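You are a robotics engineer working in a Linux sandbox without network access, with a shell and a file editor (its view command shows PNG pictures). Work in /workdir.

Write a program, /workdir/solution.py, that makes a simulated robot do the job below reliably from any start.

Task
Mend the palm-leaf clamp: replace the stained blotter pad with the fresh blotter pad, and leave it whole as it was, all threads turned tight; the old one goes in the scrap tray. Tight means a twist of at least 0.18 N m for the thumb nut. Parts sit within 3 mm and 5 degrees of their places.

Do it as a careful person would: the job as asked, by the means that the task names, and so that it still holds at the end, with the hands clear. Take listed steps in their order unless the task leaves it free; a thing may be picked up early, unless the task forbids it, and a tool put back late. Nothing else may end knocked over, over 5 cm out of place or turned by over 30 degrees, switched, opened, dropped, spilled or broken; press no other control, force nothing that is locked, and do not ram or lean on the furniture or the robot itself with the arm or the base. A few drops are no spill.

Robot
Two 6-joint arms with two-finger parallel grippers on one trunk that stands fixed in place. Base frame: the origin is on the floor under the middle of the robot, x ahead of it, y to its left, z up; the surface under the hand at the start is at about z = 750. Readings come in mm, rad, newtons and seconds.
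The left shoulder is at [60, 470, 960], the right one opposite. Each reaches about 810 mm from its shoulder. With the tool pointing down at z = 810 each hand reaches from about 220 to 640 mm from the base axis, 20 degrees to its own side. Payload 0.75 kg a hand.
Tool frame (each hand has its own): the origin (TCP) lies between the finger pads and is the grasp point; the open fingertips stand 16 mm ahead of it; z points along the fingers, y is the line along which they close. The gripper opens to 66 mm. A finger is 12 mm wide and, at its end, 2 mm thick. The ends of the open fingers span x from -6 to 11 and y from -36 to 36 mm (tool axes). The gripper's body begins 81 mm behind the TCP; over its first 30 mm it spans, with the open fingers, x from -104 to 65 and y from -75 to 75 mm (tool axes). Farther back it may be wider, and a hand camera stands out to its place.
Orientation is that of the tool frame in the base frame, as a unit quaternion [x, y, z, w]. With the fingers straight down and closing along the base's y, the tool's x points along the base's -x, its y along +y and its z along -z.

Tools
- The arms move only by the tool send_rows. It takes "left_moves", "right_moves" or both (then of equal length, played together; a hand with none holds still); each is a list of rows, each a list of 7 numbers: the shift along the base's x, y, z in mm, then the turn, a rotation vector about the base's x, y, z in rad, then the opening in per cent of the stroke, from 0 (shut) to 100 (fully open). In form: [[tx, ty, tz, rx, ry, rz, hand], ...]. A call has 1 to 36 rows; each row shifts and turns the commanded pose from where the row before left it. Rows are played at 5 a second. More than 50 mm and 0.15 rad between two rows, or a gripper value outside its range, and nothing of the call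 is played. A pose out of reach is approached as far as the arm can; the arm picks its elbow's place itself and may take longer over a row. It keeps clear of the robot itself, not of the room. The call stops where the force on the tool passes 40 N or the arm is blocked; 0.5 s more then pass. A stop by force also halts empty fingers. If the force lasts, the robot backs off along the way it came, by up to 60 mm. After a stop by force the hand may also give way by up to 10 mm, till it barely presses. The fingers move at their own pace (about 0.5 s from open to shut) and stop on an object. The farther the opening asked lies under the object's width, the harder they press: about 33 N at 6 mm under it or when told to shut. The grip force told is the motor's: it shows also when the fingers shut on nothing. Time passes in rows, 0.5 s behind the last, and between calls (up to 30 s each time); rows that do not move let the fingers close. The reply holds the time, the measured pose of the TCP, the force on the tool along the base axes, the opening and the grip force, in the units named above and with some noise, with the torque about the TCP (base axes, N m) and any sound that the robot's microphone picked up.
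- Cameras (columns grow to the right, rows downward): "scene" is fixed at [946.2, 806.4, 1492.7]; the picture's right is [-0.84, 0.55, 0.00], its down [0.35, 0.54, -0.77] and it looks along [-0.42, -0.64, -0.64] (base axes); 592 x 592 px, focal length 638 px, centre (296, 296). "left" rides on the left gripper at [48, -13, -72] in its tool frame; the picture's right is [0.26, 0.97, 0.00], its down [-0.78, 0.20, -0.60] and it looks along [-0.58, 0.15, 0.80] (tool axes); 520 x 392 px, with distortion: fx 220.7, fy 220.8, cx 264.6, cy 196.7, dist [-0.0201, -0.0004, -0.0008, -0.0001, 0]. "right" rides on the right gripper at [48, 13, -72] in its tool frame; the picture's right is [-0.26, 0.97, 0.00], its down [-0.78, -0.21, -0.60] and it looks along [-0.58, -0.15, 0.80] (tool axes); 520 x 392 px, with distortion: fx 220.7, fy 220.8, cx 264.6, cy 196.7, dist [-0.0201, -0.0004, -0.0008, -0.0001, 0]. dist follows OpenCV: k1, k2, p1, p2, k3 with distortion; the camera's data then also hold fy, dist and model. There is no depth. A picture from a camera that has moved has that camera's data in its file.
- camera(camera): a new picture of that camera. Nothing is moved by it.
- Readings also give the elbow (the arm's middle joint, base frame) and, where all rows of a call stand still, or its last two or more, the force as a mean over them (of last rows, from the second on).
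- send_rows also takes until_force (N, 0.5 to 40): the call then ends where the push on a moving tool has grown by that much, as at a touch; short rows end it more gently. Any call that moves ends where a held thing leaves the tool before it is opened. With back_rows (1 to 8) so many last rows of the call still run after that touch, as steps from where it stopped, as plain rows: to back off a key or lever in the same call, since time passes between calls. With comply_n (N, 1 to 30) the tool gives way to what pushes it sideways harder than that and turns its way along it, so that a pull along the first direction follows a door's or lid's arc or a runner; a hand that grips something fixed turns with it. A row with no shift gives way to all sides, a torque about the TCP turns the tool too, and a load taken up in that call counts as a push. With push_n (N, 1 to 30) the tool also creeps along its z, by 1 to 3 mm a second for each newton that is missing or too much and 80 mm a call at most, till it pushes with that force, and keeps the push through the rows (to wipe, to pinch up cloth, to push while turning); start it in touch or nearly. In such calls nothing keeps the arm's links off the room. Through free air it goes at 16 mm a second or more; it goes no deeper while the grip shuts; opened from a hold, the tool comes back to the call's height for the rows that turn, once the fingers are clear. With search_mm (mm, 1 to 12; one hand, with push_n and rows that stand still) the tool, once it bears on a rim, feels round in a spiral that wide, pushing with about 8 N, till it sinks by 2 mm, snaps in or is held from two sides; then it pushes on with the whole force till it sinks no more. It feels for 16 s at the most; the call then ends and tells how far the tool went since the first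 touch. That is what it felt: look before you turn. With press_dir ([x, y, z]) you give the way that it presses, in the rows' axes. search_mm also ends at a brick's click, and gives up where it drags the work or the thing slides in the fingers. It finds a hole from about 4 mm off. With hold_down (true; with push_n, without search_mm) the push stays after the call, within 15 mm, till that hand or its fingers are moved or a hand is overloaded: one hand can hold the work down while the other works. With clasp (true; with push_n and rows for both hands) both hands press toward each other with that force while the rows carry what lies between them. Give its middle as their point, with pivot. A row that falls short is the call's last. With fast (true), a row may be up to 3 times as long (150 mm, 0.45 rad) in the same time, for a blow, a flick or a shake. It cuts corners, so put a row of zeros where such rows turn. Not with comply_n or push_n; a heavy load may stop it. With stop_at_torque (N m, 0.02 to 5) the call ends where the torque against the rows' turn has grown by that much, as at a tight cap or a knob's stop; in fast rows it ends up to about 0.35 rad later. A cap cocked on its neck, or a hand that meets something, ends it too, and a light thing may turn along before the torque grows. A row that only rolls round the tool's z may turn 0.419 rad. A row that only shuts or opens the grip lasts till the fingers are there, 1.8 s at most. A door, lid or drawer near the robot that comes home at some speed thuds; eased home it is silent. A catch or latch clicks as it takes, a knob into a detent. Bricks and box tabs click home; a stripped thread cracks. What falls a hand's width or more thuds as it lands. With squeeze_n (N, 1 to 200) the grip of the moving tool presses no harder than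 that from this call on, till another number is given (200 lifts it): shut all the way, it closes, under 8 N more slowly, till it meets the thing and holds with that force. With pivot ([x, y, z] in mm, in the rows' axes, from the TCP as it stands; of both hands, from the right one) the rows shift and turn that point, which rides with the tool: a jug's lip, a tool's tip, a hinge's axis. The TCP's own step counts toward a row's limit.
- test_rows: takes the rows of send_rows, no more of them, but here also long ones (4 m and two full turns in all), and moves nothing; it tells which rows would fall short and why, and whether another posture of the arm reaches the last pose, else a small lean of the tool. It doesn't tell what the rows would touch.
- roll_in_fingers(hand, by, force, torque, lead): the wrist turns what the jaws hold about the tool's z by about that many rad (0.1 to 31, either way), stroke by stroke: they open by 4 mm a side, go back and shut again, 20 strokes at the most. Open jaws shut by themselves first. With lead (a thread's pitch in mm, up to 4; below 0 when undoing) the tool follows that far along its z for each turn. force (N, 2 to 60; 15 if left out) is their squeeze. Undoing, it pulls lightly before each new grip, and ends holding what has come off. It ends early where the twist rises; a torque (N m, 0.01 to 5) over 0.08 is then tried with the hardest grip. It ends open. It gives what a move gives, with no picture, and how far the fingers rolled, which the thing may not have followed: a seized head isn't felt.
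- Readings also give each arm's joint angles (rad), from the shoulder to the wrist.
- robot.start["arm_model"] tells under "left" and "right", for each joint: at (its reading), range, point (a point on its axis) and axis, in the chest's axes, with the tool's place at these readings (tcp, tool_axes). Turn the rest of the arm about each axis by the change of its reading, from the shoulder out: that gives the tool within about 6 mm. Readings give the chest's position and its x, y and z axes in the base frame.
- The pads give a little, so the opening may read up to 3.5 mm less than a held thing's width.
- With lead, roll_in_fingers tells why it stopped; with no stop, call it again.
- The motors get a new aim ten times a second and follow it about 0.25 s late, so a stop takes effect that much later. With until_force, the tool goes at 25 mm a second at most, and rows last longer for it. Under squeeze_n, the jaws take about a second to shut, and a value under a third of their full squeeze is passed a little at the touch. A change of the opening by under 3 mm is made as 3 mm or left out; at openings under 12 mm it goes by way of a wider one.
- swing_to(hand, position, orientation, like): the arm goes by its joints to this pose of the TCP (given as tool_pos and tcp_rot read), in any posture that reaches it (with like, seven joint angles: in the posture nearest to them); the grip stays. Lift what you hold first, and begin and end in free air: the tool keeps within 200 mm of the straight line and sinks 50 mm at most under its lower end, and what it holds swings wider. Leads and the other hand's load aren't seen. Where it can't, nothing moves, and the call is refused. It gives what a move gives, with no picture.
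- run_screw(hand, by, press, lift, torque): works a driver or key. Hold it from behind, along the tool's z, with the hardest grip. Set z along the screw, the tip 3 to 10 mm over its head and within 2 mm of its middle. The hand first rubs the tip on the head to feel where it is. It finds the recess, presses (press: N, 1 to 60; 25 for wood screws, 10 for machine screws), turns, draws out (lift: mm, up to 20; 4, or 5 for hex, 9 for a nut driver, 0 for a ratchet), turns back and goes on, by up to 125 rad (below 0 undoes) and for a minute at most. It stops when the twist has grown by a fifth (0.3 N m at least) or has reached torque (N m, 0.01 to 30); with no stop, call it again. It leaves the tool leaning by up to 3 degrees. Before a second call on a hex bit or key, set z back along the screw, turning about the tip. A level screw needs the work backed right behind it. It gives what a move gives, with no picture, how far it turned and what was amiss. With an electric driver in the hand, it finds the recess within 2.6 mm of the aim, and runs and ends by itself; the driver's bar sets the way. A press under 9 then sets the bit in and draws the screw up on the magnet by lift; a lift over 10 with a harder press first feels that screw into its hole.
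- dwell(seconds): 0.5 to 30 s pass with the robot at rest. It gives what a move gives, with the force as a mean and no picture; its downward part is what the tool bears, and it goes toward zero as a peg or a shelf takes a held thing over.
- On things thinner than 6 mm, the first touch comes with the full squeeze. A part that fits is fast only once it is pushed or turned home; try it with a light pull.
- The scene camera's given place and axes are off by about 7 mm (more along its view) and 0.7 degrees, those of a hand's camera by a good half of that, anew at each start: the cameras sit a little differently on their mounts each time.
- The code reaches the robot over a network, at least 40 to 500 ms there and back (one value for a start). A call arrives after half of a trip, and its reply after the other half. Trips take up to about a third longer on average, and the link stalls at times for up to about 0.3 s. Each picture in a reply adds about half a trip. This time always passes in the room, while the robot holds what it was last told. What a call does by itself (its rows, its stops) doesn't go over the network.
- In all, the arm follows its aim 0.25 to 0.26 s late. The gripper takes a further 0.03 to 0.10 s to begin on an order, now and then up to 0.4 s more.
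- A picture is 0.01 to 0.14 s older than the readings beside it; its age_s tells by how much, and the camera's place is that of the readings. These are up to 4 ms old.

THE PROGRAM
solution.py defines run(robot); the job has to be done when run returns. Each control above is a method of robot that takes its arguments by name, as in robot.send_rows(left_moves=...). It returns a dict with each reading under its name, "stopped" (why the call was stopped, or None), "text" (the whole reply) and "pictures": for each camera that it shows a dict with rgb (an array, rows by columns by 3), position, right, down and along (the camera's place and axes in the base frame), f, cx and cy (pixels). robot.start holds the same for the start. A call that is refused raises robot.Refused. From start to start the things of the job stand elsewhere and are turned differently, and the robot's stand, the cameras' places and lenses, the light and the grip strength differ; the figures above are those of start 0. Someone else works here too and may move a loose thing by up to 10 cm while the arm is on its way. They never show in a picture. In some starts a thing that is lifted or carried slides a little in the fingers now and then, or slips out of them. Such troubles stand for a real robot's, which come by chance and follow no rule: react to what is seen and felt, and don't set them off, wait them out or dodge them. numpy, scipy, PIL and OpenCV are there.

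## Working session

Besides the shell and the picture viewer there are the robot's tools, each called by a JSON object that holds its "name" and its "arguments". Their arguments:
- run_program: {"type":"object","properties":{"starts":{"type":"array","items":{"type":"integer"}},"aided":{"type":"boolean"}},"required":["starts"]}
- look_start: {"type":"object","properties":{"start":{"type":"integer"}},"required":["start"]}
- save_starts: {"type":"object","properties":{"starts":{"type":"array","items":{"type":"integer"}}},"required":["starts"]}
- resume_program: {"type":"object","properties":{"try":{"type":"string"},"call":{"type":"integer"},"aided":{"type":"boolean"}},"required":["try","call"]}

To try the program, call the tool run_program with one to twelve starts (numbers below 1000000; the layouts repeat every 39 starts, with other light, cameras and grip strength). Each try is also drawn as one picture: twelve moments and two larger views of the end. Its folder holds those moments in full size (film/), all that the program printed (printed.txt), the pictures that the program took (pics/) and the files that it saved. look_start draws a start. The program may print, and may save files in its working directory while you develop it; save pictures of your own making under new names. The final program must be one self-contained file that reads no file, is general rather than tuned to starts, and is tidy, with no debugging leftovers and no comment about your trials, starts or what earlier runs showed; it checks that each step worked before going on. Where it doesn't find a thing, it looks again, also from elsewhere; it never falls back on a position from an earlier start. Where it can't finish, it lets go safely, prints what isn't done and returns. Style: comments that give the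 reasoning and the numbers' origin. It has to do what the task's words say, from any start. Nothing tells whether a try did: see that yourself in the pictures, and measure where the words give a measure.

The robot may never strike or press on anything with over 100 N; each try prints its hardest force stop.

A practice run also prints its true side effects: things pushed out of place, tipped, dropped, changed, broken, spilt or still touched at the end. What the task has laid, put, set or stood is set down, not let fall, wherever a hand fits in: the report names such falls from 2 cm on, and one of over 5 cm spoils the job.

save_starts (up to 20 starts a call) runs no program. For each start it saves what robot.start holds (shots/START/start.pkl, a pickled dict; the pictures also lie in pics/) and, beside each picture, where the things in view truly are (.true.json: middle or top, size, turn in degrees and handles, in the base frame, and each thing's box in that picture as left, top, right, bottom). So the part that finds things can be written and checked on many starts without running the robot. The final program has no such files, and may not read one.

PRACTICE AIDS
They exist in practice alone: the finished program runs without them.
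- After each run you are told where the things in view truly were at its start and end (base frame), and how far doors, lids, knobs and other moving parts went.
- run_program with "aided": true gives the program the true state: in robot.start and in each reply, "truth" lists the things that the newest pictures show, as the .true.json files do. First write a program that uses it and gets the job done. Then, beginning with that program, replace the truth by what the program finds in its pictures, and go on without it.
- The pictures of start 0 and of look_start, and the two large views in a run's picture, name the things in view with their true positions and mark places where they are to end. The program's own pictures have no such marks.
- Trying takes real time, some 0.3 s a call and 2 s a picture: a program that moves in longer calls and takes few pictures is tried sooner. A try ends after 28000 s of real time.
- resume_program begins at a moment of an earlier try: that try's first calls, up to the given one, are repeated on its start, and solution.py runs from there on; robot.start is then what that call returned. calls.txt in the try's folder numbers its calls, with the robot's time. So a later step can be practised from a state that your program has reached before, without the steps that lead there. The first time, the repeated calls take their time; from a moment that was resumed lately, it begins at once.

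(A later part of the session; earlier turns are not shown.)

```bash
cd /workdir && ls && ls dev && cat dev/build.sh dev/res.sh && wc -l dev/*.py
```

```text
dev
pics
runs
shots
solution.py
start0
v
an2.py
an3.pkl
an3.py
an4.py
an5.py
an6.py
an7.py
an8.py
arm1.py
arm2.py
base0.py
build.sh
e1.py
e2.py
e3.py
e4.py
e5.py
e6.py
e7.py
fing.py
hooks.py
kin0.py
mont.py
p1_geo.py
p2_vis.py
p3_arm.py
p4_job.py
pics.py
plot.py
pp.py
res.sh
rp.py
sol.py
t1.py
vis0.py
vis1.py
x1.py
x2.py
x3.py
z1.py
#!/bin/bash
cd /workdir
cat dev/p1_geo.py dev/p2_vis.py dev/p3_arm.py dev/p4_job.py > dev/sol.py
if [ "$1" = final ]; then cp dev/sol.py solution.py; else cat dev/sol.py dev/hooks.py $1 > solution.py; fi
python -c "import ast;ast.parse(open('solution.py').read())"
#!/bin/bash
# res.sh RUN N [extra.py]: solution.py that goes on from checkpoint ck_N.pkl of that run
cd /workdir
python - <<P > /tmp/ck.py
import glob,zlib,base64
f=sorted(glob.glob('/workdir/runs/$1*/ck_$2.pkl'))[0]
print('_CK='+repr(base64.b64encode(zlib.compress(open(f,'rb').read())).decode()))
P
[ -n "$3" ] && cat $3 >> /tmp/ck.py
dev/build.sh /tmp/ck.py
    19 dev/an2.py
    30 dev/an3.py
    17 dev/an4.py
    21 dev/an5.py
    21 dev/an6.py
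    27 dev/an7.py
    10 dev/an8.py
    64 dev/arm1.py
    78 dev/arm2.py
    37 dev/base0.py
    33 dev/e1.py
    38 dev/e2.py
    36 dev/e3.py
    34 dev/e4.py
    17 dev/e5.py
    31 dev/e6.py
    18 dev/e7.py
    62 dev/fing.py
   100 dev/hooks.py
    25 dev/kin0.py
    16 dev/mont.py
   123 dev/p1_geo.py
   421 dev/p2_vis.py
   354 dev/p3_arm.py
   652 dev/p4_job.py
    13 dev/pics.py
     9 dev/plot.py
    17 dev/pp.py
    53 dev/rp.py
  1374 dev/sol.py
    13 dev/t1.py
    35 dev/vis0.py
    79 dev/vis1.py
    68 dev/x1.py
    26 dev/x2.py
    34 dev/x3.py
    13 dev/z1.py
  4018 total
```

```bash
cd /workdir && cat dev/p1*.py
```

```text
"""Mend the palm-leaf clamp: swap its stained blotter pad for the fresh one.

The two thumb nuts come off, the plates above the stained pad go onto a pile, the
stained pad goes into the scrap tray, and the clamp is built up again round the
fresh pad.  What only the other arm can reach is passed on by way of the table.

Two things make this hard.  The hand is not where the motors say, so every grip
and every fit is aimed with the hand's own camera, by fitting the known shape of
the thing to the edges in the picture.  And the joints are soft and sticky, so the
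commands are led by a model of sag and friction that is learnt as the arm moves.

Lengths are in mm and angles in rad; poses are 4 x 4 matrices in the base frame.
"""
import cv2
import numpy as np
from scipy.spatial.transform import Rotation

TABLE = 750.0

# The clamp: a bed with two posts, on which plates with two holes are stacked.
LENGTH = 250.0              # of every plate
BED = (290.0, 70.0, 15.0)
POST_AT = 65.0              # posts and holes lie this far either side of the middle
POST_TOP = 93.0             # over the table
POST_RADIUS, POST_FLAT = 3.0, 2.2     # radii of a post and of its top within the chamfer
HOLE_RADIUS = 4.2
NUT_RADIUS, NUT_HEIGHT, BORE_RADIUS = 13.8, 16.0, 2.8
PITCH = 1.0                 # of the thread
THREAD_TURNS = 5.5          # from tight to free
TRAY = (290.0, 100.0, 22.0)
TRAY_FLOOR = 4.0

# The hand and the arm.
STROKE = 66.0               # the gripper's full opening
TIP = 16.6                  # the fingertips stand this far ahead of the TCP
WRIST = 199.7               # from the wrist's centre to the TCP
FULL_REACH = 596.0          # shoulder to wrist; at 606 the elbow is straight
EASY_REACH = 578.0          # beyond this the nearly straight arm is hard to steer
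UP = np.array([0.0, 0.0, 1.0])


class Mishap(Exception):
    """A step went wrong in a way that is worth another go."""


class Failure(Exception):
    """The job can't be finished."""


# ---------------------------------------------------------------- geometry

def rot(vector):
    return cv2.Rodrigues(np.array(vector, float))[0]


def rotvec(R):
    return Rotation.from_matrix(R).as_rotvec()


def pose(R=np.eye(3), p=(0, 0, 0)):
    T = np.eye(4)
    T[:3, :3], T[:3, 3] = R, p
    return T


def inverse(T):
    return pose(T[:3, :3].T, -T[:3, :3].T @ T[:3, 3])


def apply(T, points):
    return np.asarray(points, float) @ T[:3, :3].T + T[:3, 3]


def twist(x):
    return pose(rot(x[3:]), x[:3])


def untwist(T):
    return np.r_[T[:3, 3], rotvec(T[:3, :3])]


def flat(x, y, z, yaw):
    return pose(rot(yaw * UP), (x, y, z))


def yaw_of(T):
    return np.arctan2(T[1, 0], T[0, 0])


def raised(T, height):
    return pose(p=height * UP) @ T


def turned(T, point, angle):
    """The pose turned about the vertical through the point."""
    R = rot(angle * UP)
    return pose(R, point - R @ point) @ T


def upright(T):
    return T[2, 2] < -0.9999


def between(A, B, share):
    turn = rotvec(B[:3, :3] @ A[:3, :3].T)
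    return pose(rot(share * turn) @ A[:3, :3], A[:3, 3] + share * (B[:3, 3] - A[:3, 3]))


def apart(A, B):
    """Distance and angle between two poses."""
    return np.linalg.norm(A[:3, 3] - B[:3, 3]), np.linalg.norm(rotvec(A[:3, :3].T @ B[:3, :3]))


def hand_pose(point, heading, lean=0.0, ahead=0.0):
    """The hand pointing down, its camera looking toward heading and its fingers leaning that
    way.  They close level, across the heading; point lies on their axis, ahead of the TCP."""
    R = rot(heading * UP) @ np.diag([-1.0, 1.0, -1.0]) @ rot([0, -lean, 0])
    return pose(R, point - ahead * R[:, 2])


def ramp(x, zero, one):
    return np.clip((x - zero) / (one - zero), 0, 1)
```

```bash
cd /workdir && cat dev/p2_vis.py
```

```text
# ---------------------------------------------------------------- shapes

class Shape:
    """Points along a thing's edges with their directions, and the boxes that can hide them.
    The origin is the middle of the underside, and x runs along the thing."""

    def __init__(self, tolerance=1.0):
        self.lines, self.boxes = [], []
        self.tolerance = tolerance      # pixels by which an edge may miss and still count as met

    def line(self, a, b, weight=1.0, spacing=4.0):
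        a, b = np.array(a, float), np.array(b, float)
        length = np.linalg.norm(b - a)
        along = (b - a) / length
        steps = np.linspace(3, length - 3, max(2, int(length / spacing)))[:, None]    # corners are blurred
        self.lines.append((a + steps * along, np.tile(along, (len(steps), 1)), weight))

    def circle(self, centre, radius, count, weight=1.0, start=0.0, span=2 * np.pi):
        angle = start + (np.arange(count) + 0.5) * span / count
        cos, sin, zero = np.cos(angle), np.sin(angle), np.zeros(count)
        self.lines.append((centre + radius * np.c_[cos, sin, zero], np.c_[-sin, cos, zero], weight))

    def rectangle(self, length, width, z, weight=1.0):
        corners = np.array([(-1, -1), (1, -1), (1, 1), (-1, 1), (-1, -1)]) * (length / 2, width / 2)
        for k in range(4):
            self.line((*corners[k], z), (*corners[k + 1], z), weight, 2.5 if k % 2 else 5.0)

    def box(self, length, width, low, high, x=0.0):
        self.boxes.append((np.array([x - length / 2, -width / 2, low]), np.array([x + length / 2, width / 2, high])))

    def seen_from(self, eye):
        """Points, directions, weights and line numbers of what the boxes don't hide."""
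        points, along = (np.vstack([line[k] for line in self.lines]) for k in (0, 1))
        number = np.concatenate([[k] * len(line[0]) for k, line in enumerate(self.lines)])
        weight = np.array([line[2] for line in self.lines])[number]
        ray = eye - points
        ray[np.abs(ray) < 1e-9] = 1e-9
        seen = np.ones(len(points), bool)
        for low, high in self.boxes:
            a, b = (low + 0.05 - points) / ray, (high - 0.05 - points) / ray
            enter, leave = np.minimum(a, b).max(1), np.maximum(a, b).min(1)
            seen &= (leave <= np.maximum(enter, 0)) | (enter >= 1)
        return points[seen], along[seen], weight[seen], number[seen]


class Thing:
    """A box-shaped thing that is told from the others by its colour."""

    def __init__(self, name, colour, length, width, height):
        self.name, self.colour = name, colour
        self.length, self.width, self.height = length, width, height
        self.pose = None        # where it was last seen
        self.rest = TABLE       # the height of what it lies on
        self.askew = False      # it has fallen, and may lie at any height and tilt
        self.twin = None        # another thing that looks the same

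    def face(self):
        """Colour, length, width, foot and top of the part that it is found by."""
        return self.colour, self.length, self.width, 0.0, self.height

    def outline(self, eye):
        """The border of that part's colour, anticlockwise: a side that faces the eye ends at its foot."""
        _, length, width, foot, top = self.face()
        shape = Shape(2.0)
        corners = np.array([(-1, -1), (1, -1), (1, 1), (-1, 1), (-1, -1)]) * (length / 2, width / 2)
        for a, b in zip(corners, corners[1:]):
            middle = (a + b) / 2
            z = foot if (eye[:2] - middle) @ middle > 0 else top
            shape.line((*a, z), (*b, z), spacing=3.0 if a[0] == b[0] else 6.0)
        return shape

    def shape(self, eye):
        shape = Shape()
        shape.rectangle(self.length, self.width, self.height)
        shape.rectangle(self.length, self.width, 0.0, 0.3)     # the foot is soft with shadow
        shape.box(self.length, self.width, 0.0, self.height)
        return shape

    def corners(self):
        return np.array([(x * self.length / 2, y * self.width / 2, z * self.height)
                         for x in (-1, 1) for y in (-1, 1) for z in (0, 1)])


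class Plate(Thing):
    def __init__(self, name, colour, width, height):
        super().__init__(name, colour, LENGTH, width, height)

    def shape(self, eye):
        shape = super().shape(eye)
        for x in (-POST_AT, POST_AT):
            shape.circle((x, 0, self.height), HOLE_RADIUS, 12)
        return shape


class Nut(Thing):
    def __init__(self, name, post):
        super().__init__(name, "yellow", 2 * NUT_RADIUS, 2 * NUT_RADIUS, NUT_HEIGHT)
        self.post = post        # where its post stands along the clamp
        self.turns = 0.0        # how far it is undone

    def outline(self, eye):
        shape = Shape(1.7)                                      # the rim is knurled
        shape.circle((0, 0, NUT_HEIGHT), NUT_RADIUS, 48)        # only the top is yellow; the rim mirrors
        return shape

    def shape(self, eye):
        shape = self.outline(eye)
        shape.circle((0, 0, NUT_HEIGHT), BORE_RADIUS, 12)
        return shape


class Clamp(Thing):
    def __init__(self, plates, nuts):
        super().__init__("clamp", None, BED[0], BED[1], POST_TOP)
        self.plates, self.nuts = plates, nuts       # what is on it now, from the bed up

    def top(self):
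        return BED[2] + sum(plate.height for plate in self.plates)

    def at(self, along, across, height):
        return self.pose @ pose(p=(along, across, height))

    def nut_height(self, nut):
        return TABLE + self.top() + PITCH * np.clip(nut.turns, 0, THREAD_TURNS)

    def place_parts(self):
        """Give what is on the clamp the poses that follow from the clamp's own."""
        z = BED[2]
        for plate in self.plates:
            plate.pose, z = self.at(0, 0, z), z + plate.height
        for nut in self.nuts:
            nut.rest = self.nut_height(nut)
            nut.pose = self.at(nut.post, 0, nut.rest - TABLE)

    def corners(self):
        return super().corners() * (1, 1, 1 + NUT_HEIGHT / POST_TOP * bool(self.nuts))

    def face(self):
        plate = self.plates[-1]
        return plate.colour, LENGTH, plate.width, self.top() - plate.height, self.top()

    def shape(self, eye):
        # The plates have play on the posts; the top one's edges are the surest to be seen.
        shape = Shape()
        shape.rectangle(BED[0], BED[1], BED[2], 0.4)
        shape.rectangle(BED[0], BED[1], 0.0, 0.2)
        shape.box(BED[0], BED[1], 0.0, BED[2])
        z = BED[2]
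        for plate in self.plates:
            if z == BED[2] or plate.width > self.plates[0].width:
                shape.rectangle(LENGTH, plate.width, z, 0.4)
            shape.rectangle(LENGTH, plate.width, z + plate.height, 1.0 if plate is self.plates[-1] else 0.4)
            shape.box(LENGTH, plate.width, z, z + plate.height)
            z += plate.height
        for nut in self.nuts:
            shape.box(nut.length, nut.width, z, z + NUT_HEIGHT + THREAD_TURNS * PITCH, nut.post)
        for x in self.bare_posts():
            shape.circle((x, 0, z), HOLE_RADIUS, 24)
            shape.box(1.7 * POST_RADIUS, 1.7 * POST_RADIUS, z, POST_TOP, x)
        return shape

    def bare_posts(self):
        return [x for x in (-POST_AT, POST_AT) if all(nut.post != x for nut in self.nuts)]

    def post_outline(self, x, eye):
        """Two lines across the view of the post, and the far side of its chamfer."""
        shape, across = Shape(), np.cross(UP, eye - (x, 0, 0))
        shape.circle((x, 0, POST_TOP - 0.6), POST_RADIUS, 12, start=np.arctan2(across[1], across[0]), span=np.pi)
        for side in POST_RADIUS * np.outer((-1, 1), across / np.linalg.norm(across)):
            shape.line(side + (x, 0, self.top() - 2), side + (x, 0, POST_TOP + 1), spacing=1.5)
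        return shape


# ---------------------------------------------------------------- pictures

# Colours are told by the logarithms r = ln(R / G), b = ln(B / G) and v = mean ln(RGB), of
# which r and b barely change with the light.  Each limit lies between the colour's own
# values and those of the wooden table (r = 0.21, b = -0.18, v = 4.8).
COLOURS = {
    "red": lambda r, b, v: ramp(r + b, 0.1, 0.3) * ramp(r, 0.1, 0.2),
    "white": lambda r, b, v: ramp(b - r, -0.22, -0.1) * ramp(b - r, 0.35, 0.2) * ramp(v, 4.5, 4.9),
    "blue": lambda r, b, v: ramp(b - r, 0.15, 0.35) * ramp(v, 3.4, 3.8),
    "yellow": lambda r, b, v: ramp(-b - r, 0.12, 0.28) * ramp(v, 3.6, 4.0),
    "green": lambda r, b, v: ramp(r, 0.08, -0.02) * ramp(b - r, 0.4, 0.28) * ramp(v, 5.3, 5.0) * ramp(v, 3.4, 3.8),
    "wood": lambda r, b, v: ramp(r - b, 0.14, 0.24) * ramp(np.abs(r + b), 0.25, 0.15) * ramp(v, 3.7, 4.0),
}

# One finger in the tool frame, with x counted from the axis that the hand turns about and y from
# its inner face: the three edges that the hand's camera sees (tip, back and outer) and the
# corners of all that it hides.
FINGER_EDGES = [((5.2, 0, TIP), (-1.4, 0, TIP), 8),
                ((-3.7, 0.33, 13.3), (-24.4, 5.94, -43.3), 20),
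                ((7.66, 3.43, 13.8), (14.62, 18.16, -20.7), 20)]
FINGER_HULL = np.array([(7.1, 0, TIP), (-2.5, 0, TIP), (-26.8, 6.6, -50), (-42, 10, -70), (-42, 60, -70),
                        (23, 60, -40), (20, 22, -22), (16.5, 22.1, -25), (7.1, 2.2, TIP)])


class View:
    """One picture of a hand's camera.  Points are given in the camera's frame."""

    def __init__(self, picture, joints, gap):
        self.joints, self.gap = joints, gap
        self.rgb = picture["rgb"].astype("f4")
        self.focus = np.array([picture["f"], picture.get("fy", picture["f"])])
        self.centre = np.array([picture["cx"], picture["cy"]])
        self.lens = picture.get("dist", np.zeros(5))
        log = np.log(cv2.GaussianBlur(self.rgb, (0, 0), 0.8) + 10)
        self.logs = log[..., 0] - log[..., 1], log[..., 2] - log[..., 1], log.mean(2)
        self.clear = np.pad(np.ones(np.subtract(log.shape[:2], 6), "u1"), 3)

    def colour(self, name):
        return COLOURS[name](*self.logs).astype("f4")

    def project(self, points):
        x, y = np.moveaxis(points[..., :2] / np.maximum(points[..., 2:], 1e-3), -1, 0)
        k1, k2, p1, p2, _ = self.lens
        r2 = np.minimum(x * x + y * y, 4)       # the lens model folds back far outside the picture
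        gain = 1 + k1 * r2 + k2 * r2 * r2
        bent = np.stack([x * gain + 2 * p1 * x * y + p2 * (r2 + 2 * x * x),
                         y * gain + 2 * p2 * x * y + p1 * (r2 + 2 * y * y)], -1)
        return np.clip(bent * self.focus + self.centre, -3000, 3000)

    def cover(self, points):
        """Leave out the part of the picture that these points span."""
        hull = cv2.convexHull(self.project(points[points[:, 2] > 2]).round().astype("i4"))
        cv2.fillConvexPoly(self.clear, hull, 0)
        cv2.polylines(self.clear, [hull], True, 0, 7)

    def sample(self, image, pixels, how=cv2.INTER_LINEAR):
        grid = pixels.reshape(len(pixels), -1, 2).astype("f4")
        values = cv2.remap(image, grid, None, how, borderMode=cv2.BORDER_REPLICATE)
        return values.reshape(pixels.shape[:-1] + image.shape[2:])

    def shows(self, points):
        return (points[..., 2] > 15) & (self.sample(self.clear, self.project(points), cv2.INTER_NEAREST) > 0)

    def from_above(self, colour, camera, xs, ys, z):
        """A map of the level plane at z: +1 where it has the colour, -1 where not, 0 where unseen."""
        x, y = np.meshgrid(xs, ys)
        points = apply(inverse(camera), np.dstack([x, y, np.full_like(x, z)]))
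        return (2 * self.sample(self.colour(colour), self.project(points)) - 1) * self.shows(points)

    def edges(self, image, pixels, normals, reach, falling):
        """Offset along each normal, to a fraction of a pixel, and strength of the best edge near by."""
        steps = np.arange(-reach - 1.5, reach + 1.51, 0.5)
        sideways = np.array([-1, 0, 1.0])[:, None] * (normals[:, ::-1] * (-1, 1))[:, None, None]
        grid = pixels[:, None, None] + steps[:, None, None] * normals[:, None, None] + sideways
        profile = self.sample(image, grid, cv2.INTER_CUBIC).mean(2)
        slope = (profile[:, :-4] - profile[:, 4:]) / 2
        slope = np.maximum(slope, 0) if falling else np.linalg.norm(slope, axis=2)
        before, here, after, steps = slope[:, :-2], slope[:, 1:-1], slope[:, 2:], steps[3:-3]
        peaks = here * ((here >= before) & (here >= after))
        best = np.argmax(peaks * (1 - 0.5 * (steps / reach) ** 2), 1)
        rows = np.arange(len(best))
        a, b, c = before[rows, best], here[rows, best], after[rows, best]
        return steps[best] + 0.25 * np.clip((a - c) / np.minimum(a - 2 * b + c, -1e-6), -1, 1), peaks[rows, best]


def fit(view, shape_from, place, x, prior, image, reaches, falling=False):
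    """Move the numbers x until the shape, put into the camera's frame by place(x), lies on the
    picture's edges.  prior is the inverse covariance of x about zero.  With falling, only edges
    count where the image drops toward the outside.  Gives x, its inverse covariance, and the
    number and the share of the shape's points that met an edge."""
    information, met, share = prior, 0, 0.0
    for reach in reaches:
        T = place(x)
        eye = inverse(T)[:3, 3]
        shape = shape_from(eye)
        points, along, weight, number = shape.seen_from(eye)
        seen = view.shows(apply(T, points))
        if seen.sum() < 12:
            return x, prior, 0, 0.0
        points, along, weight, number = points[seen], along[seen], weight[seen], number[seen]
        pixels = view.project(apply(T, points))
        tangents = view.project(apply(T, points + 0.1 * along)) - pixels
        normals = tangents[:, ::-1] * (-1, 1) / (np.linalg.norm(tangents, axis=1)[:, None] + 1e-12)
        # Two lines under 3 pixels apart blur into each other.
        pairs = np.abs(pixels[:, None] - pixels).sum(2) + 1e3 * (number[:, None] == number)
        weight = weight * np.where(pairs.min(1) < 3, 0.1, 1.0)
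        offset, strength = view.edges(image, pixels, normals, reach, falling)
        sharp = np.clip(strength / (0.2 if falling else 12.0), 0, 1) ** 2
        found = pixels + offset[:, None] * normals

        def misses(x):
            return ((view.project(apply(place(x), points)) - found) * normals).sum(1)

        miss = misses(x)
        J = np.array([(misses(x + 1e-5 * unit) - miss) / 1e-5 for unit in np.eye(len(x))]).T
        for scale in (0.6, 0.4, 0.3, 0.25):     # stray edges are weighed down step by step
            w = weight * sharp / (1 + (miss / (scale * reach)) ** 2) ** 2
            information = J.T @ (J * w[:, None]) + prior
            step = -np.linalg.solve(information, J.T @ (w * miss) + prior @ x)
            x, miss = x + step, miss + J @ step
        good = (np.abs(miss) < shape.tolerance) & (sharp > 0.1)
        met, share = good.sum(), weight[good].sum() / weight.sum()
    return x, information, met, share


def match(view, thing, place, x, prior, expected=None):
    """Fit first to the border of the thing's colour, which can't be mistaken from far off, then
    to all its edges, which are exact but lie close together.  The last six numbers of x are the
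    thing's own.  A long thing's far end hardly tells where it lies lengthwise, and the near hole
    draws the fit in from 2 mm only, so several starts are tried, also from the expected x."""
    colour = cv2.GaussianBlur(view.colour(thing.face()[0]), (0, 0), 0.7)
    x, _, _, border = fit(view, thing.outline, place, x, prior / 4, colour, (24, 12, 6, 4), True)
    fits = []
    for shift in [0] if isinstance(thing, Nut) else [0, -3, 3, -6, 6, -10, 10]:
        for start in [x] if expected is None else [x, expected]:
            fits.append(fit(view, thing.shape, place, start + shift * np.eye(len(x))[-6], prior, view.rgb, (4, 3, 2, 2)))
        if max(share for *_, share in fits) > 0.95:
            break
    x, information, met, share = max(fits, key=lambda f: f[2] - f[0] @ prior @ f[0] / 2)
    return x, information, met, min(share, border + (0.1 if isinstance(thing, Nut) else 0.35))


def contrast(view, image, T, shape, offsets):
    """For each offset, the contrast along the shape's lines; as a root, so that a faint edge
    all along outweighs a glint."""
    points, along, _, _ = shape.seen_from(inverse(T)[:3, 3])
    if view.shows(apply(T, points)).mean() < 0.7:
        return -np.linalg.norm(offsets, axis=1)
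    tangents = view.project(apply(T, points + 0.1 * along)) - view.project(apply(T, points))
    normals = tangents[:, ::-1] * (-1, 1) / np.linalg.norm(tangents, axis=1)[:, None]
    pixels = view.project(apply(T, points + offsets[:, None]))
    step = np.atleast_3d(view.sample(image, pixels + normals) - view.sample(image, pixels - normals))
    return np.sqrt(np.linalg.norm(step, axis=2)).mean(1)


def on_posts(view, camera, clamp):
    """The clamp's pose, moved so that its posts lie where the picture shows them: the plates,
    which give most of its edges, have 1.3 mm of play.  The far post only tells the turn."""
    T = inverse(camera) @ clamp.pose
    eye = inverse(T)[:3, 3]
    x, *others = sorted(clamp.bare_posts(), key=lambda x: abs(x - eye[0]))
    steps = np.linspace(-3, 3, 61)
    grid = np.array([(dx, dy, 0) for dx in steps for dy in steps])
    if np.hypot(eye[0] - x, eye[1]) < 0.3 * (eye[2] - POST_TOP):
        # End on, it shows the two rims of its chamfer; an even grey within tells them from the hole's rim.
        rims = Shape()
        rims.circle((x, 0, POST_TOP), POST_FLAT, 20)
        rims.circle((x, 0, POST_TOP - 1), POST_RADIUS + 0.2, 20)
        within = grid[np.linalg.norm(grid, axis=1) < 0.7 * POST_FLAT][::17] + (x, 0, POST_TOP)
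        uneven = view.sample(view.rgb, view.project(apply(T, within + grid[:, None]))).std(1)
        score = contrast(view, view.rgb, T, rims, grid) - np.sqrt(np.linalg.norm(uneven, axis=1))
    else:       # aslant it glints, and only its want of colour gives a clean outline
        score = contrast(view, np.minimum(view.logs[0], 0.6), T, clamp.post_outline(x, eye), grid)
    near, turn = grid[score.argmax()], 0.0
    if others and POST_TOP - clamp.top() > 10:
        line = np.outer(steps, (0, 1, 0)) + (near[0], 0, 0)
        far = line[contrast(view, view.rgb, T, clamp.post_outline(others[0], eye), line).argmax()]
        turn = (far[1] - near[1]) / (others[0] - x)
    return clamp.pose @ flat(x + near[0], near[1], 0, turn) @ pose(p=(-x, 0, 0))


def candidates(view, camera, thing, rest, around, radius, yaws):
    """The three likeliest poses within the radius where a patch of the thing's colour and size lies flat."""
    colour, length, width, _, top = thing.face()
    cell = 1.0 if length < 50 else 2.0
    half = int((length / 2 + 14) / cell)
    steps = cell * np.arange(-half - int(radius / cell), half + int(radius / cell) + 1)
    seen = view.from_above(colour, camera, around[0] + steps, around[1] + steps, rest + top).astype("f4")
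    x, y = np.meshgrid(*[cell * np.arange(-half, half + 1)] * 2)
    inner = steps[half:-half]
    scores = []
    for yaw in yaws:
        along, across = x * np.cos(yaw) + y * np.sin(yaw), y * np.cos(yaw) - x * np.sin(yaw)
        beyond = np.maximum(np.abs(along) - length / 2, np.abs(across) - width / 2)
        if isinstance(thing, Nut):
            beyond = np.hypot(x, y) - NUT_RADIUS
        inside, border = beyond < 0, (beyond > 2) & (beyond < 10)
        # A perfect patch scores 1.6; a wide sheet of the same colour only 0.4.
        pattern = (inside / inside.sum() - 0.6 * border / border.sum()).astype("f4")
        scores.append(cv2.matchTemplate(seen, pattern, cv2.TM_CCORR))
    score = np.max(scores, 0) - 0.05 * np.hypot(*np.meshgrid(inner, inner)) / radius
    poses = []
    for _ in range(3):
        row, column = np.unravel_index(score.argmax(), score.shape)
        if score[row, column] < 0.3:
            break
        yaw = yaws[np.argmax([layer[row, column] for layer in scores])]
        poses.append(flat(around[0] + inner[column], around[1] + inner[row], rest, yaw))
        score[np.hypot(*np.meshgrid(inner - inner[column], inner - inner[row])) < 0.3 * length + 15] = 0
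    return poses


def find_mount(views, nominal):
    """The camera's true pose in the tool frame, from where the black fingers stand in its pictures."""
    def mount(x):
        return pose(p=x[:3]) @ nominal @ pose(rot(x[3:]))

    prior = np.diag(1 / np.repeat([3.5, 0.004], 3) ** 2)      # how far the mounts are said to be off
    x = np.zeros(6)
    for reach in (24, 18, 12, 6, 3, 2.5):
        sightings, T = [], inverse(mount(x))
        for view in views:
            grey = view.rgb.mean(2)
            # From far off the logarithm favours the step out of black over brighter edges behind.
            image, least = (np.log(grey + 40), 0.05) if reach > 3 else (grey, 5.0)
            for side in (-1, 1):
                inside = view.project(apply(T, (2, side * (view.gap / 2 + 5), -10)))
                for a, b, count in FINGER_EDGES:
                    points = (np.linspace(a, b, count) + (0, view.gap / 2, 0)) * (1, side, 1)
                    pixels = view.project(apply(T, points))
                    normals = np.gradient(pixels, axis=0)[:, ::-1] * (-1, 1)
                    normals *= (np.sign(((inside - pixels) * normals).sum(1)) / np.linalg.norm(normals, axis=1))[:, None]
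                    offset, strength = view.edges(image, pixels, normals, reach, True)
                    keep = strength > least
                    sightings.append((points[keep], (pixels + offset[:, None] * normals)[keep], normals[keep]))
        points, found, normals = (np.vstack(part) for part in zip(*sightings))

        def misses(x):
            return ((views[0].project(apply(inverse(mount(x)), points)) - found) * normals).sum(1)

        for _ in range(4):
            miss = misses(x)
            J = np.array([(misses(x + 1e-5 * unit) - miss) / 1e-5 for unit in np.eye(6)]).T
            w = 4 / (1 + (6 * miss / reach) ** 2)
            x = x - np.linalg.solve(J.T @ (J * w[:, None]) + prior, J.T @ (w * miss) + prior @ x)
    return mount(x)
```

```bash
cd /workdir && cat dev/p3_arm.py
```

```text
# ---------------------------------------------------------------- one arm

JOINTS = [0, 1, 3, 4, 5, 6]     # the third joint in the readings never moves
BLOCKED = 12.0                  # N upward; friction alone reads up to 5 on the way down


def camera_pose(picture):
    axes = np.array([picture["right"], picture["down"], picture["along"]]).T
    return pose(Rotation.from_matrix(axes).as_matrix(), picture["position"])


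class Lag:
    """What each joint lags behind its command: a sag, which changes with the hand's lever about the
    joint, and friction against its last motion.  A Kalman filter for each joint learns all three."""

    def __init__(self):
        self.numbers = np.array([[0.0, 0.018, 0.006, 0.0, 0.0, 0.0], np.zeros(6),
                                 [0.002, 0.013, 0.007, 0.0035, 0.005, 0.003]]).T
        self.doubt = np.array([np.diag([0.005, 0.02, 0.25 * friction]) ** 2 for friction in self.numbers[:, 2]])

    @staticmethod
    def terms(lever, drag):
        return np.c_[np.ones(6), lever, -drag]

    def at(self, lever, drag):
        return (self.numbers * self.terms(lever, drag)).sum(1)

    def blur(self, distance):
        """What the model leaves out changes by about 0.002 rad over 200 mm."""
        self.doubt[:, 0, 0] += 0.002 ** 2 * (0.1 + distance / 200)

    def learn(self, lever, drag, miss, noise):
        terms = self.terms(lever, drag)
        spread = np.einsum("jab,jb->ja", self.doubt, terms)
        gain = spread / ((spread * terms).sum(1) + noise ** 2)[:, None]
        self.numbers += gain * np.clip(miss, -0.015, 0.015)[:, None]
        self.doubt -= gain[:, :, None] * spread[:, None, :]


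class Arm:
    """Poses given to and by an arm are true ones: its readings, put right by what its camera saw."""

    def __init__(self, robot, name):
        self.robot, self.name = robot, name
        self.side = 1 if name == "left" else -1
        self.heading = -self.side * np.pi / 2       # its camera looks toward the other arm
        self.reply = start = robot.start
        model, chest = start["arm_model"][name], np.array(start["chest position"])
        axes = np.array(model["axis"])[JOINTS]
        self.axes = axes / np.linalg.norm(axes, axis=1)[:, None]
        self.points = np.array(model["point"])[JOINTS] + chest
        self.zero = np.array(model["at"])[JOINTS]
        self.home = pose(Rotation.from_matrix(np.array(model["tool_axes"]).T).as_matrix(), model["tcp"] + chest)
        self.shoulder = self.points[1]
        self.given_mount = self.mount = inverse(self.home) @ camera_pose(start["pictures"][name])
        self.error = np.zeros(6)                    # true joint angles less the read ones
        self.doubt = np.eye(6) * 0.04 ** 2          # their covariance, and that of the pose self.watched
        self.watched = None
        self.looked_from = self.home
        self.lag = Lag()
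        self.drag = np.zeros(6)                     # which way each joint last moved, -1 to 1
        self.command = self.home
        self.adrift = True                          # self.command is only roughly known
        self.opening = STROKE
        self.held, self.hold = None, None           # the thing in the fingers and its pose in the tool frame

    # ---- kinematics

    def forward(self, joints, jacobian=False):
        T, axes, points = np.eye(4), [], []
        for axis, point, angle in zip(self.axes, self.points, joints - self.zero):
            axes.append(T[:3, :3] @ axis)
            points.append(apply(T, point))
            R = rot(axis * angle)
            T = T @ pose(R, point - R @ point)
        T = T @ self.home
        if jacobian:
            return T, np.vstack([np.cross(axes, T[:3, 3] - np.array(points)).T, np.array(axes).T])
        return T

    def lever(self, joints):
        """The hand's level distance from each joint's axis, beyond that at the start, in metres."""
        return (self.forward(joints, True)[1][2] - self.forward(self.zero, True)[1][2]) / 1000

    def stretch(self, T):
        return np.linalg.norm(T[:3, 3] - WRIST * T[:3, 2] - self.shoulder)

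    def solve(self, T, joints, limit=FULL_REACH):
        """Joint angles near the given ones for the pose, which is drawn in if it lies too far out."""
        arm = T[:3, 3] - WRIST * T[:3, 2] - self.shoulder
        T = pose(p=arm * min(0.0, limit / np.linalg.norm(arm) - 1)) @ T
        for _ in range(40):
            now, J = self.forward(joints, True)
            step = np.linalg.solve(J, np.r_[T[:3, 3] - now[:3, 3], rotvec(T[:3, :3] @ now[:3, :3].T)])
            size = np.abs(step).max()
            joints = joints + step * min(1.0, 0.3 / (size + 1e-12))
            if size < 1e-5:
                break
        return joints

    def leaning(self, point, heading, ahead, most=0.7, reach=EASY_REACH):
        """The most upright hand pose at the point that is in easy reach, or None."""
        for lean in np.arange(0, most + 1e-6, 0.002):
            T = hand_pose(point, heading, lean, ahead)
            if self.stretch(T) <= reach:
                return T
        return None

    # ---- readings

    def reading(self):
        turn = Rotation.from_quat(self.reply[self.name + "_tcp_rot"])
        return pose(turn.as_matrix(), self.reply[self.name + "_tool_pos"])

    def read_joints(self, T=None):
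        """The joint readings are rounded to 0.6 mm at the hand, so they are refined from the pose."""
        rounded = np.array(self.reply[self.name + "_joint angles"])[JOINTS]
        return self.solve(self.reading() if T is None else T, rounded, np.inf)

    def joints(self):
        return self.read_joints() + self.error

    def tool(self):
        return self.forward(self.joints())

    def miss(self, T):
        """How far the hand is from the pose: to the side, and upward."""
        x, y, z = self.tool()[:3, 3] - T[:3, 3]
        return np.hypot(x, y), z

    def gap(self):
        return self.reply[self.name + "_finger_gap"]

    def push(self):
        return self.reply[self.name + "_ft_force"][2]

    def torque(self):
        return self.reply[self.name + "_moment"][2]

    def held_pose(self):
        return self.tool() @ self.hold

    def grips(self, thing):
        return thing.width - 4.5 < self.gap() < thing.width + 2     # the pads give up to 3.5 mm

    # ---- motion

    def send(self, poses, **options):
        """Play commanded poses, one row each unless a row would be too long."""
        rows = []
        for T in poses:
            shift, turn = T[:3, 3] - self.command[:3, 3], rotvec(T[:3, :3] @ self.command[:3, :3].T)
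            rolls = np.linalg.norm(shift) < 1.0 and np.linalg.norm(np.cross(turn, T[:3, 2])) < 0.005
            count = int(max(np.linalg.norm(shift) / 48, np.linalg.norm(turn) / (0.41 if rolls else 0.145))) + 1
            # The robot plays a row to 0.1 mm and 0.01 degrees, so the command is tracked in those steps.
            shift, turn = np.round(shift / count, 1), np.radians(np.round(np.degrees(turn / count), 2))
            rows += [[*shift.tolist(), *turn.tolist(), 100 * self.opening / STROKE]] * count
            self.command = pose(rot(count * turn) @ self.command[:3, :3], self.command[:3, 3] + count * shift)
        for first in range(0, len(rows), 36):
            self.reply = self.robot.send_rows(**{self.name + "_moves": rows[first:first + 36]}, **options)
            if self.reply["stopped"]:
                self.command, self.adrift = self.reading(), True
                raise Mishap(f"the {self.name} arm was stopped ({self.reply['stopped']})")

    def lead(self, joints, drag):
        """The command under which the joints come to rest at these true angles."""
        return self.forward(joints - self.error - self.lag.at(self.lever(joints), drag))

    def follow(self, path, noise=None, settle=False):
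        """Go through true joint angles.  With a noise, the way should be free, and the miss at the end
        is learnt from.  To settle, the lead for friction is taken out again, or the joints creep on."""
        start, last, run, poses = self.tool(), self.joints(), np.zeros(6), []
        for joints in path:
            step, last = joints - last, joints
            run = np.where(step * run >= 0, run + step, step)
            self.drag = np.clip(self.drag + step / 0.002, -1, 1)
            poses.append(self.lead(joints, self.drag))
        self.send(poses + [poses[-1], self.lead(last, 0.3 * self.drag)] * settle)
        self.lag.blur(apart(start, self.tool())[0])
        if noise and self.push() > BLOCKED:
            raise Mishap(f"something is in the way of the {self.name} hand")
        if noise and not self.adrift:       # a joint that went under 0.009 rad one way may still be stuck
            self.lag.learn(self.lever(last), self.drag, self.joints() - last, np.where(np.abs(run) > 0.009, noise, 1))
        if settle:
            self.drag *= 0.3

    def path(self, poses, step, joints):
        """Joint angles along straight lines from the given ones through the poses."""
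        path, A = [], self.forward(joints)
        for B in poses:
            distance, angle = apart(A, B)
            count = int(max(distance / step, angle / 0.125)) + 1
            for k in range(1, count + 1):
                joints = self.solve(between(A, B, k / count), joints)
                path.append(joints)
            A = B
        return path

    def move(self, *poses, step=30.0, touch=False):
        self.follow(self.path(poses, step, self.joints()), None if touch else 0.005)

    def rise(self, height, step=10.0, touch=False):
        self.move(raised(self.tool(), height), step=step, touch=touch)

    def come_down(self, T, further=0.0, touch=False):
        """Back off upward, come down to the pose and go further down without a halt.  Every joint
        arrives from the same side each time, so the miss repeats, to 0.002 rad, and can be learnt away."""
        joints = self.solve(T, self.joints())
        rate = np.linalg.solve(self.forward(joints, True)[1], [0, 0, -1.0, 0, 0, 0])
        way = np.where(np.abs(rate) > 4e-4, np.sign(rate), 1.0)
        back = way * np.maximum(12 * np.abs(rate), [0.008, 0.014, 0.014, 0.012, 0.012, 0.012])
        path = [joints - share * back for share in (1.3, 1.3, 1.3, 1.0, 0.7, 0.45, 0.2, 0.0)]
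        if further:
            path += self.path([raised(T, -further)], 3.0, joints)
        self.follow(path, None if touch else 0.002, settle=True)

    def aim(self, T, within):
        """Come down to the pose until the arm hits it."""
        for _ in range(5):
            self.come_down(T)
            aside, above = self.miss(T)
            if aside < within and abs(above) < 1.5:
                break

    def sweep(self, poses):
        """Turn on the spot, from the first pose through the others.  Joints that have nothing to do in
        this are left in the middle of their friction, where they neither creep nor push the work."""
        joints, commands = self.solve(poses[0], self.joints()), []
        for T in poses[1:]:
            before, joints = joints, self.solve(T, joints)
            self.drag = np.sign(joints - before) * (np.abs(joints - before) > 5e-4)
            commands.append(self.lead(joints, self.drag))
        self.send(commands)

    def relax(self):
        """Stop pressing, and stay."""
        self.drag *= 0.3
        self.send([self.lead(self.joints(), self.drag)])

    def swing(self, T):
        """Only a swing, which needs free air, sets the commanded pose to a known one."""
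        joints = self.solve(T, self.joints())
        T = self.lead(joints, np.zeros(6))
        self.reply = self.robot.swing_to(hand=self.name, position=T[:3, 3].tolist(),
                                         orientation=Rotation.from_matrix(T[:3, :3]).as_quat().tolist(),
                                         like=np.insert(joints - self.error, 2, 0.0).tolist())
        if self.reply["stopped"]:
            self.command = self.reading()
            raise Mishap(f"the {self.name} arm was stopped ({self.reply['stopped']})")
        self.command, self.adrift = T, False

    def fingers(self, opening):
        self.opening = float(np.clip(opening, 0, STROKE))
        self.send([self.command])

    def grip(self, thing):
        """Shut on the thing with the full force, which comes 6 mm under its width."""
        self.fingers(thing.width - 11)
        if not self.grips(thing):
            raise Mishap(f"the fingers shut to {self.gap():.1f} mm instead of on the {thing.name}")

    def release(self, thing):
        """Open only a little while the fingers are down among other things."""
        self.relax()
        self.fingers(thing.width + 16)
        self.held = None
        self.rise(45)
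        if self.opening < STROKE:
            self.fingers(STROKE)

    # ---- sight

    def view(self, picture=None):
        picture = picture or self.robot.camera(camera=self.name)["pictures"][self.name]
        view = View(picture, self.read_joints(camera_pose(picture) @ inverse(self.given_mount)), self.gap())
        for side in (-1, 1):
            view.cover(apply(inverse(self.mount), (FINGER_HULL + (0, view.gap / 2, 0)) * (1, side, 1)))
        return view

    def camera(self, view):
        return self.forward(view.joints + self.error) @ self.mount

    def expect(self, thing, view, still):
        """The covariance of the joint errors and of the thing's pose, before it is looked for."""
        doubt, nut = np.zeros((12, 12)), isinstance(thing, Nut)
        doubt[:6, :6] = self.doubt[:6, :6]
        height = 25 if thing.askew else 4.0 if nut else 0.1     # a nut's height on its thread is open
        tilt = 0.15 if thing.askew and not nut else 0.001
        doubt[6:, 6:] = np.diag([20, 20, height, tilt, tilt, 0.2]) ** 2
        if still and self.watched is thing.pose:
            doubt = self.doubt.copy()
        elif still:     # the other arm saw it, and this one takes over that arm's measure of the table
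            doubt[6:, 6:] = np.diag([2, 2, 0.1, 0.001, 0.001, 0.01]) ** 2
        # The errors change with the posture, by about 0.001 rad over 100 mm or a quarter turn.
        distance, angle = apart(self.forward(view.joints), self.looked_from)
        doubt[:6, :6] += np.eye(6) * 0.001 ** 2 * (0.2 + distance / 100 + angle / 1.5)
        return doubt

    def locate(self, thing, radius=15.0, turn=0.12, still=False, view=None, around=None):
        """Look for the thing within the radius of where it was.  That it lies flat at a known
        height also tells how the hand truly stands, and if it has lain still since it was
        last seen, so does its shift in the picture: a Kalman filter on joint errors and pose."""
        view = view or self.view()
        if self.held:
            corners = self.held.corners()
            view.cover(apply(inverse(self.mount) @ self.hold, np.linspace(corners[:4], corners[4:], 30).reshape(-1, 3)))
        prior = np.linalg.inv(self.expect(thing, view, still))
        count = 0 if isinstance(thing, Nut) else int(turn / 0.06)
        yaws = (np.pi / 2 if thing.pose is None else yaw_of(thing.pose)) + 0.06 * np.arange(-count, count + 1)
        around = thing.pose[:2, 3] if around is None else around
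        guesses = []
        for rest in TABLE + np.array([0, 30, 60, 90]) if thing.askew else [thing.rest]:
            guesses += candidates(view, self.camera(view), thing, rest, around, radius, yaws)
        for guess in guesses + [thing.pose] * (thing.pose is not None):     # a mostly hidden thing gives no patch
            origin = thing.pose if still else guess

            def place(x):
                return inverse(self.forward(view.joints + self.error + x[:6]) @ self.mount) @ origin @ twist(x[6:])

            x = np.r_[np.zeros(6), untwist(inverse(origin) @ guess)]
            expected = None if thing.pose is None else np.r_[np.zeros(6), untwist(inverse(origin) @ thing.pose)]
            x, information, met, share = match(view, thing, place, x, prior, expected)
            T = origin @ twist(x[6:])
            twin = thing.twin and np.all(np.abs(thing.twin.pose[:3, 3] - T[:3, 3]) < (20, 20, 7))
            if share > 0.72 and met >= 25 and x @ prior @ x < 400 and not twin:
                thing.pose = T if T[2, 2] < np.cos(0.05) else flat(*T[:3, 3], yaw_of(T))
                self.error = self.error + x[:6]
                self.doubt, self.watched = np.linalg.inv(information), thing.pose
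                self.looked_from = self.forward(view.joints)
                return True
        return False

    def check_hold(self):
        """See how the held thing sits in the fingers: it may slide in them, and pitch about the pads.
        Tells whether it was made out."""
        thing = self.held
        if not self.grips(thing):
            raise Mishap(f"the {thing.name} has left the fingers")
        nut = isinstance(thing, Nut)
        prior = np.diag(1 / np.array([6, 6, 2, 0.02, 0.02, 0.001] if nut else [10, 1.5, 3, 0.02, 0.08, 0.015]) ** 2)
        view, pads, fits = self.view(), pose(self.hold[:3, :3], (0, 0, TIP - 4)), []
        for pitch in (0, -0.12, 0.12, -0.25, 0.25):
            def hold(x):
                return pads @ twist(x + (0, 0, 0, 0, pitch, 0)) @ inverse(pads) @ self.hold

            x, _, met, share = match(view, thing, lambda x: inverse(self.mount) @ hold(x), np.zeros(6), prior, np.zeros(6))
            fits.append((share * (met >= 20) - 0.2 * abs(pitch), hold(x)))
            if fits[-1][0] > 0.85:
                break
        share, best = max(fits, key=lambda f: f[0])
        if share > 0.6:
            self.hold = best
        return share > 0.6
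```

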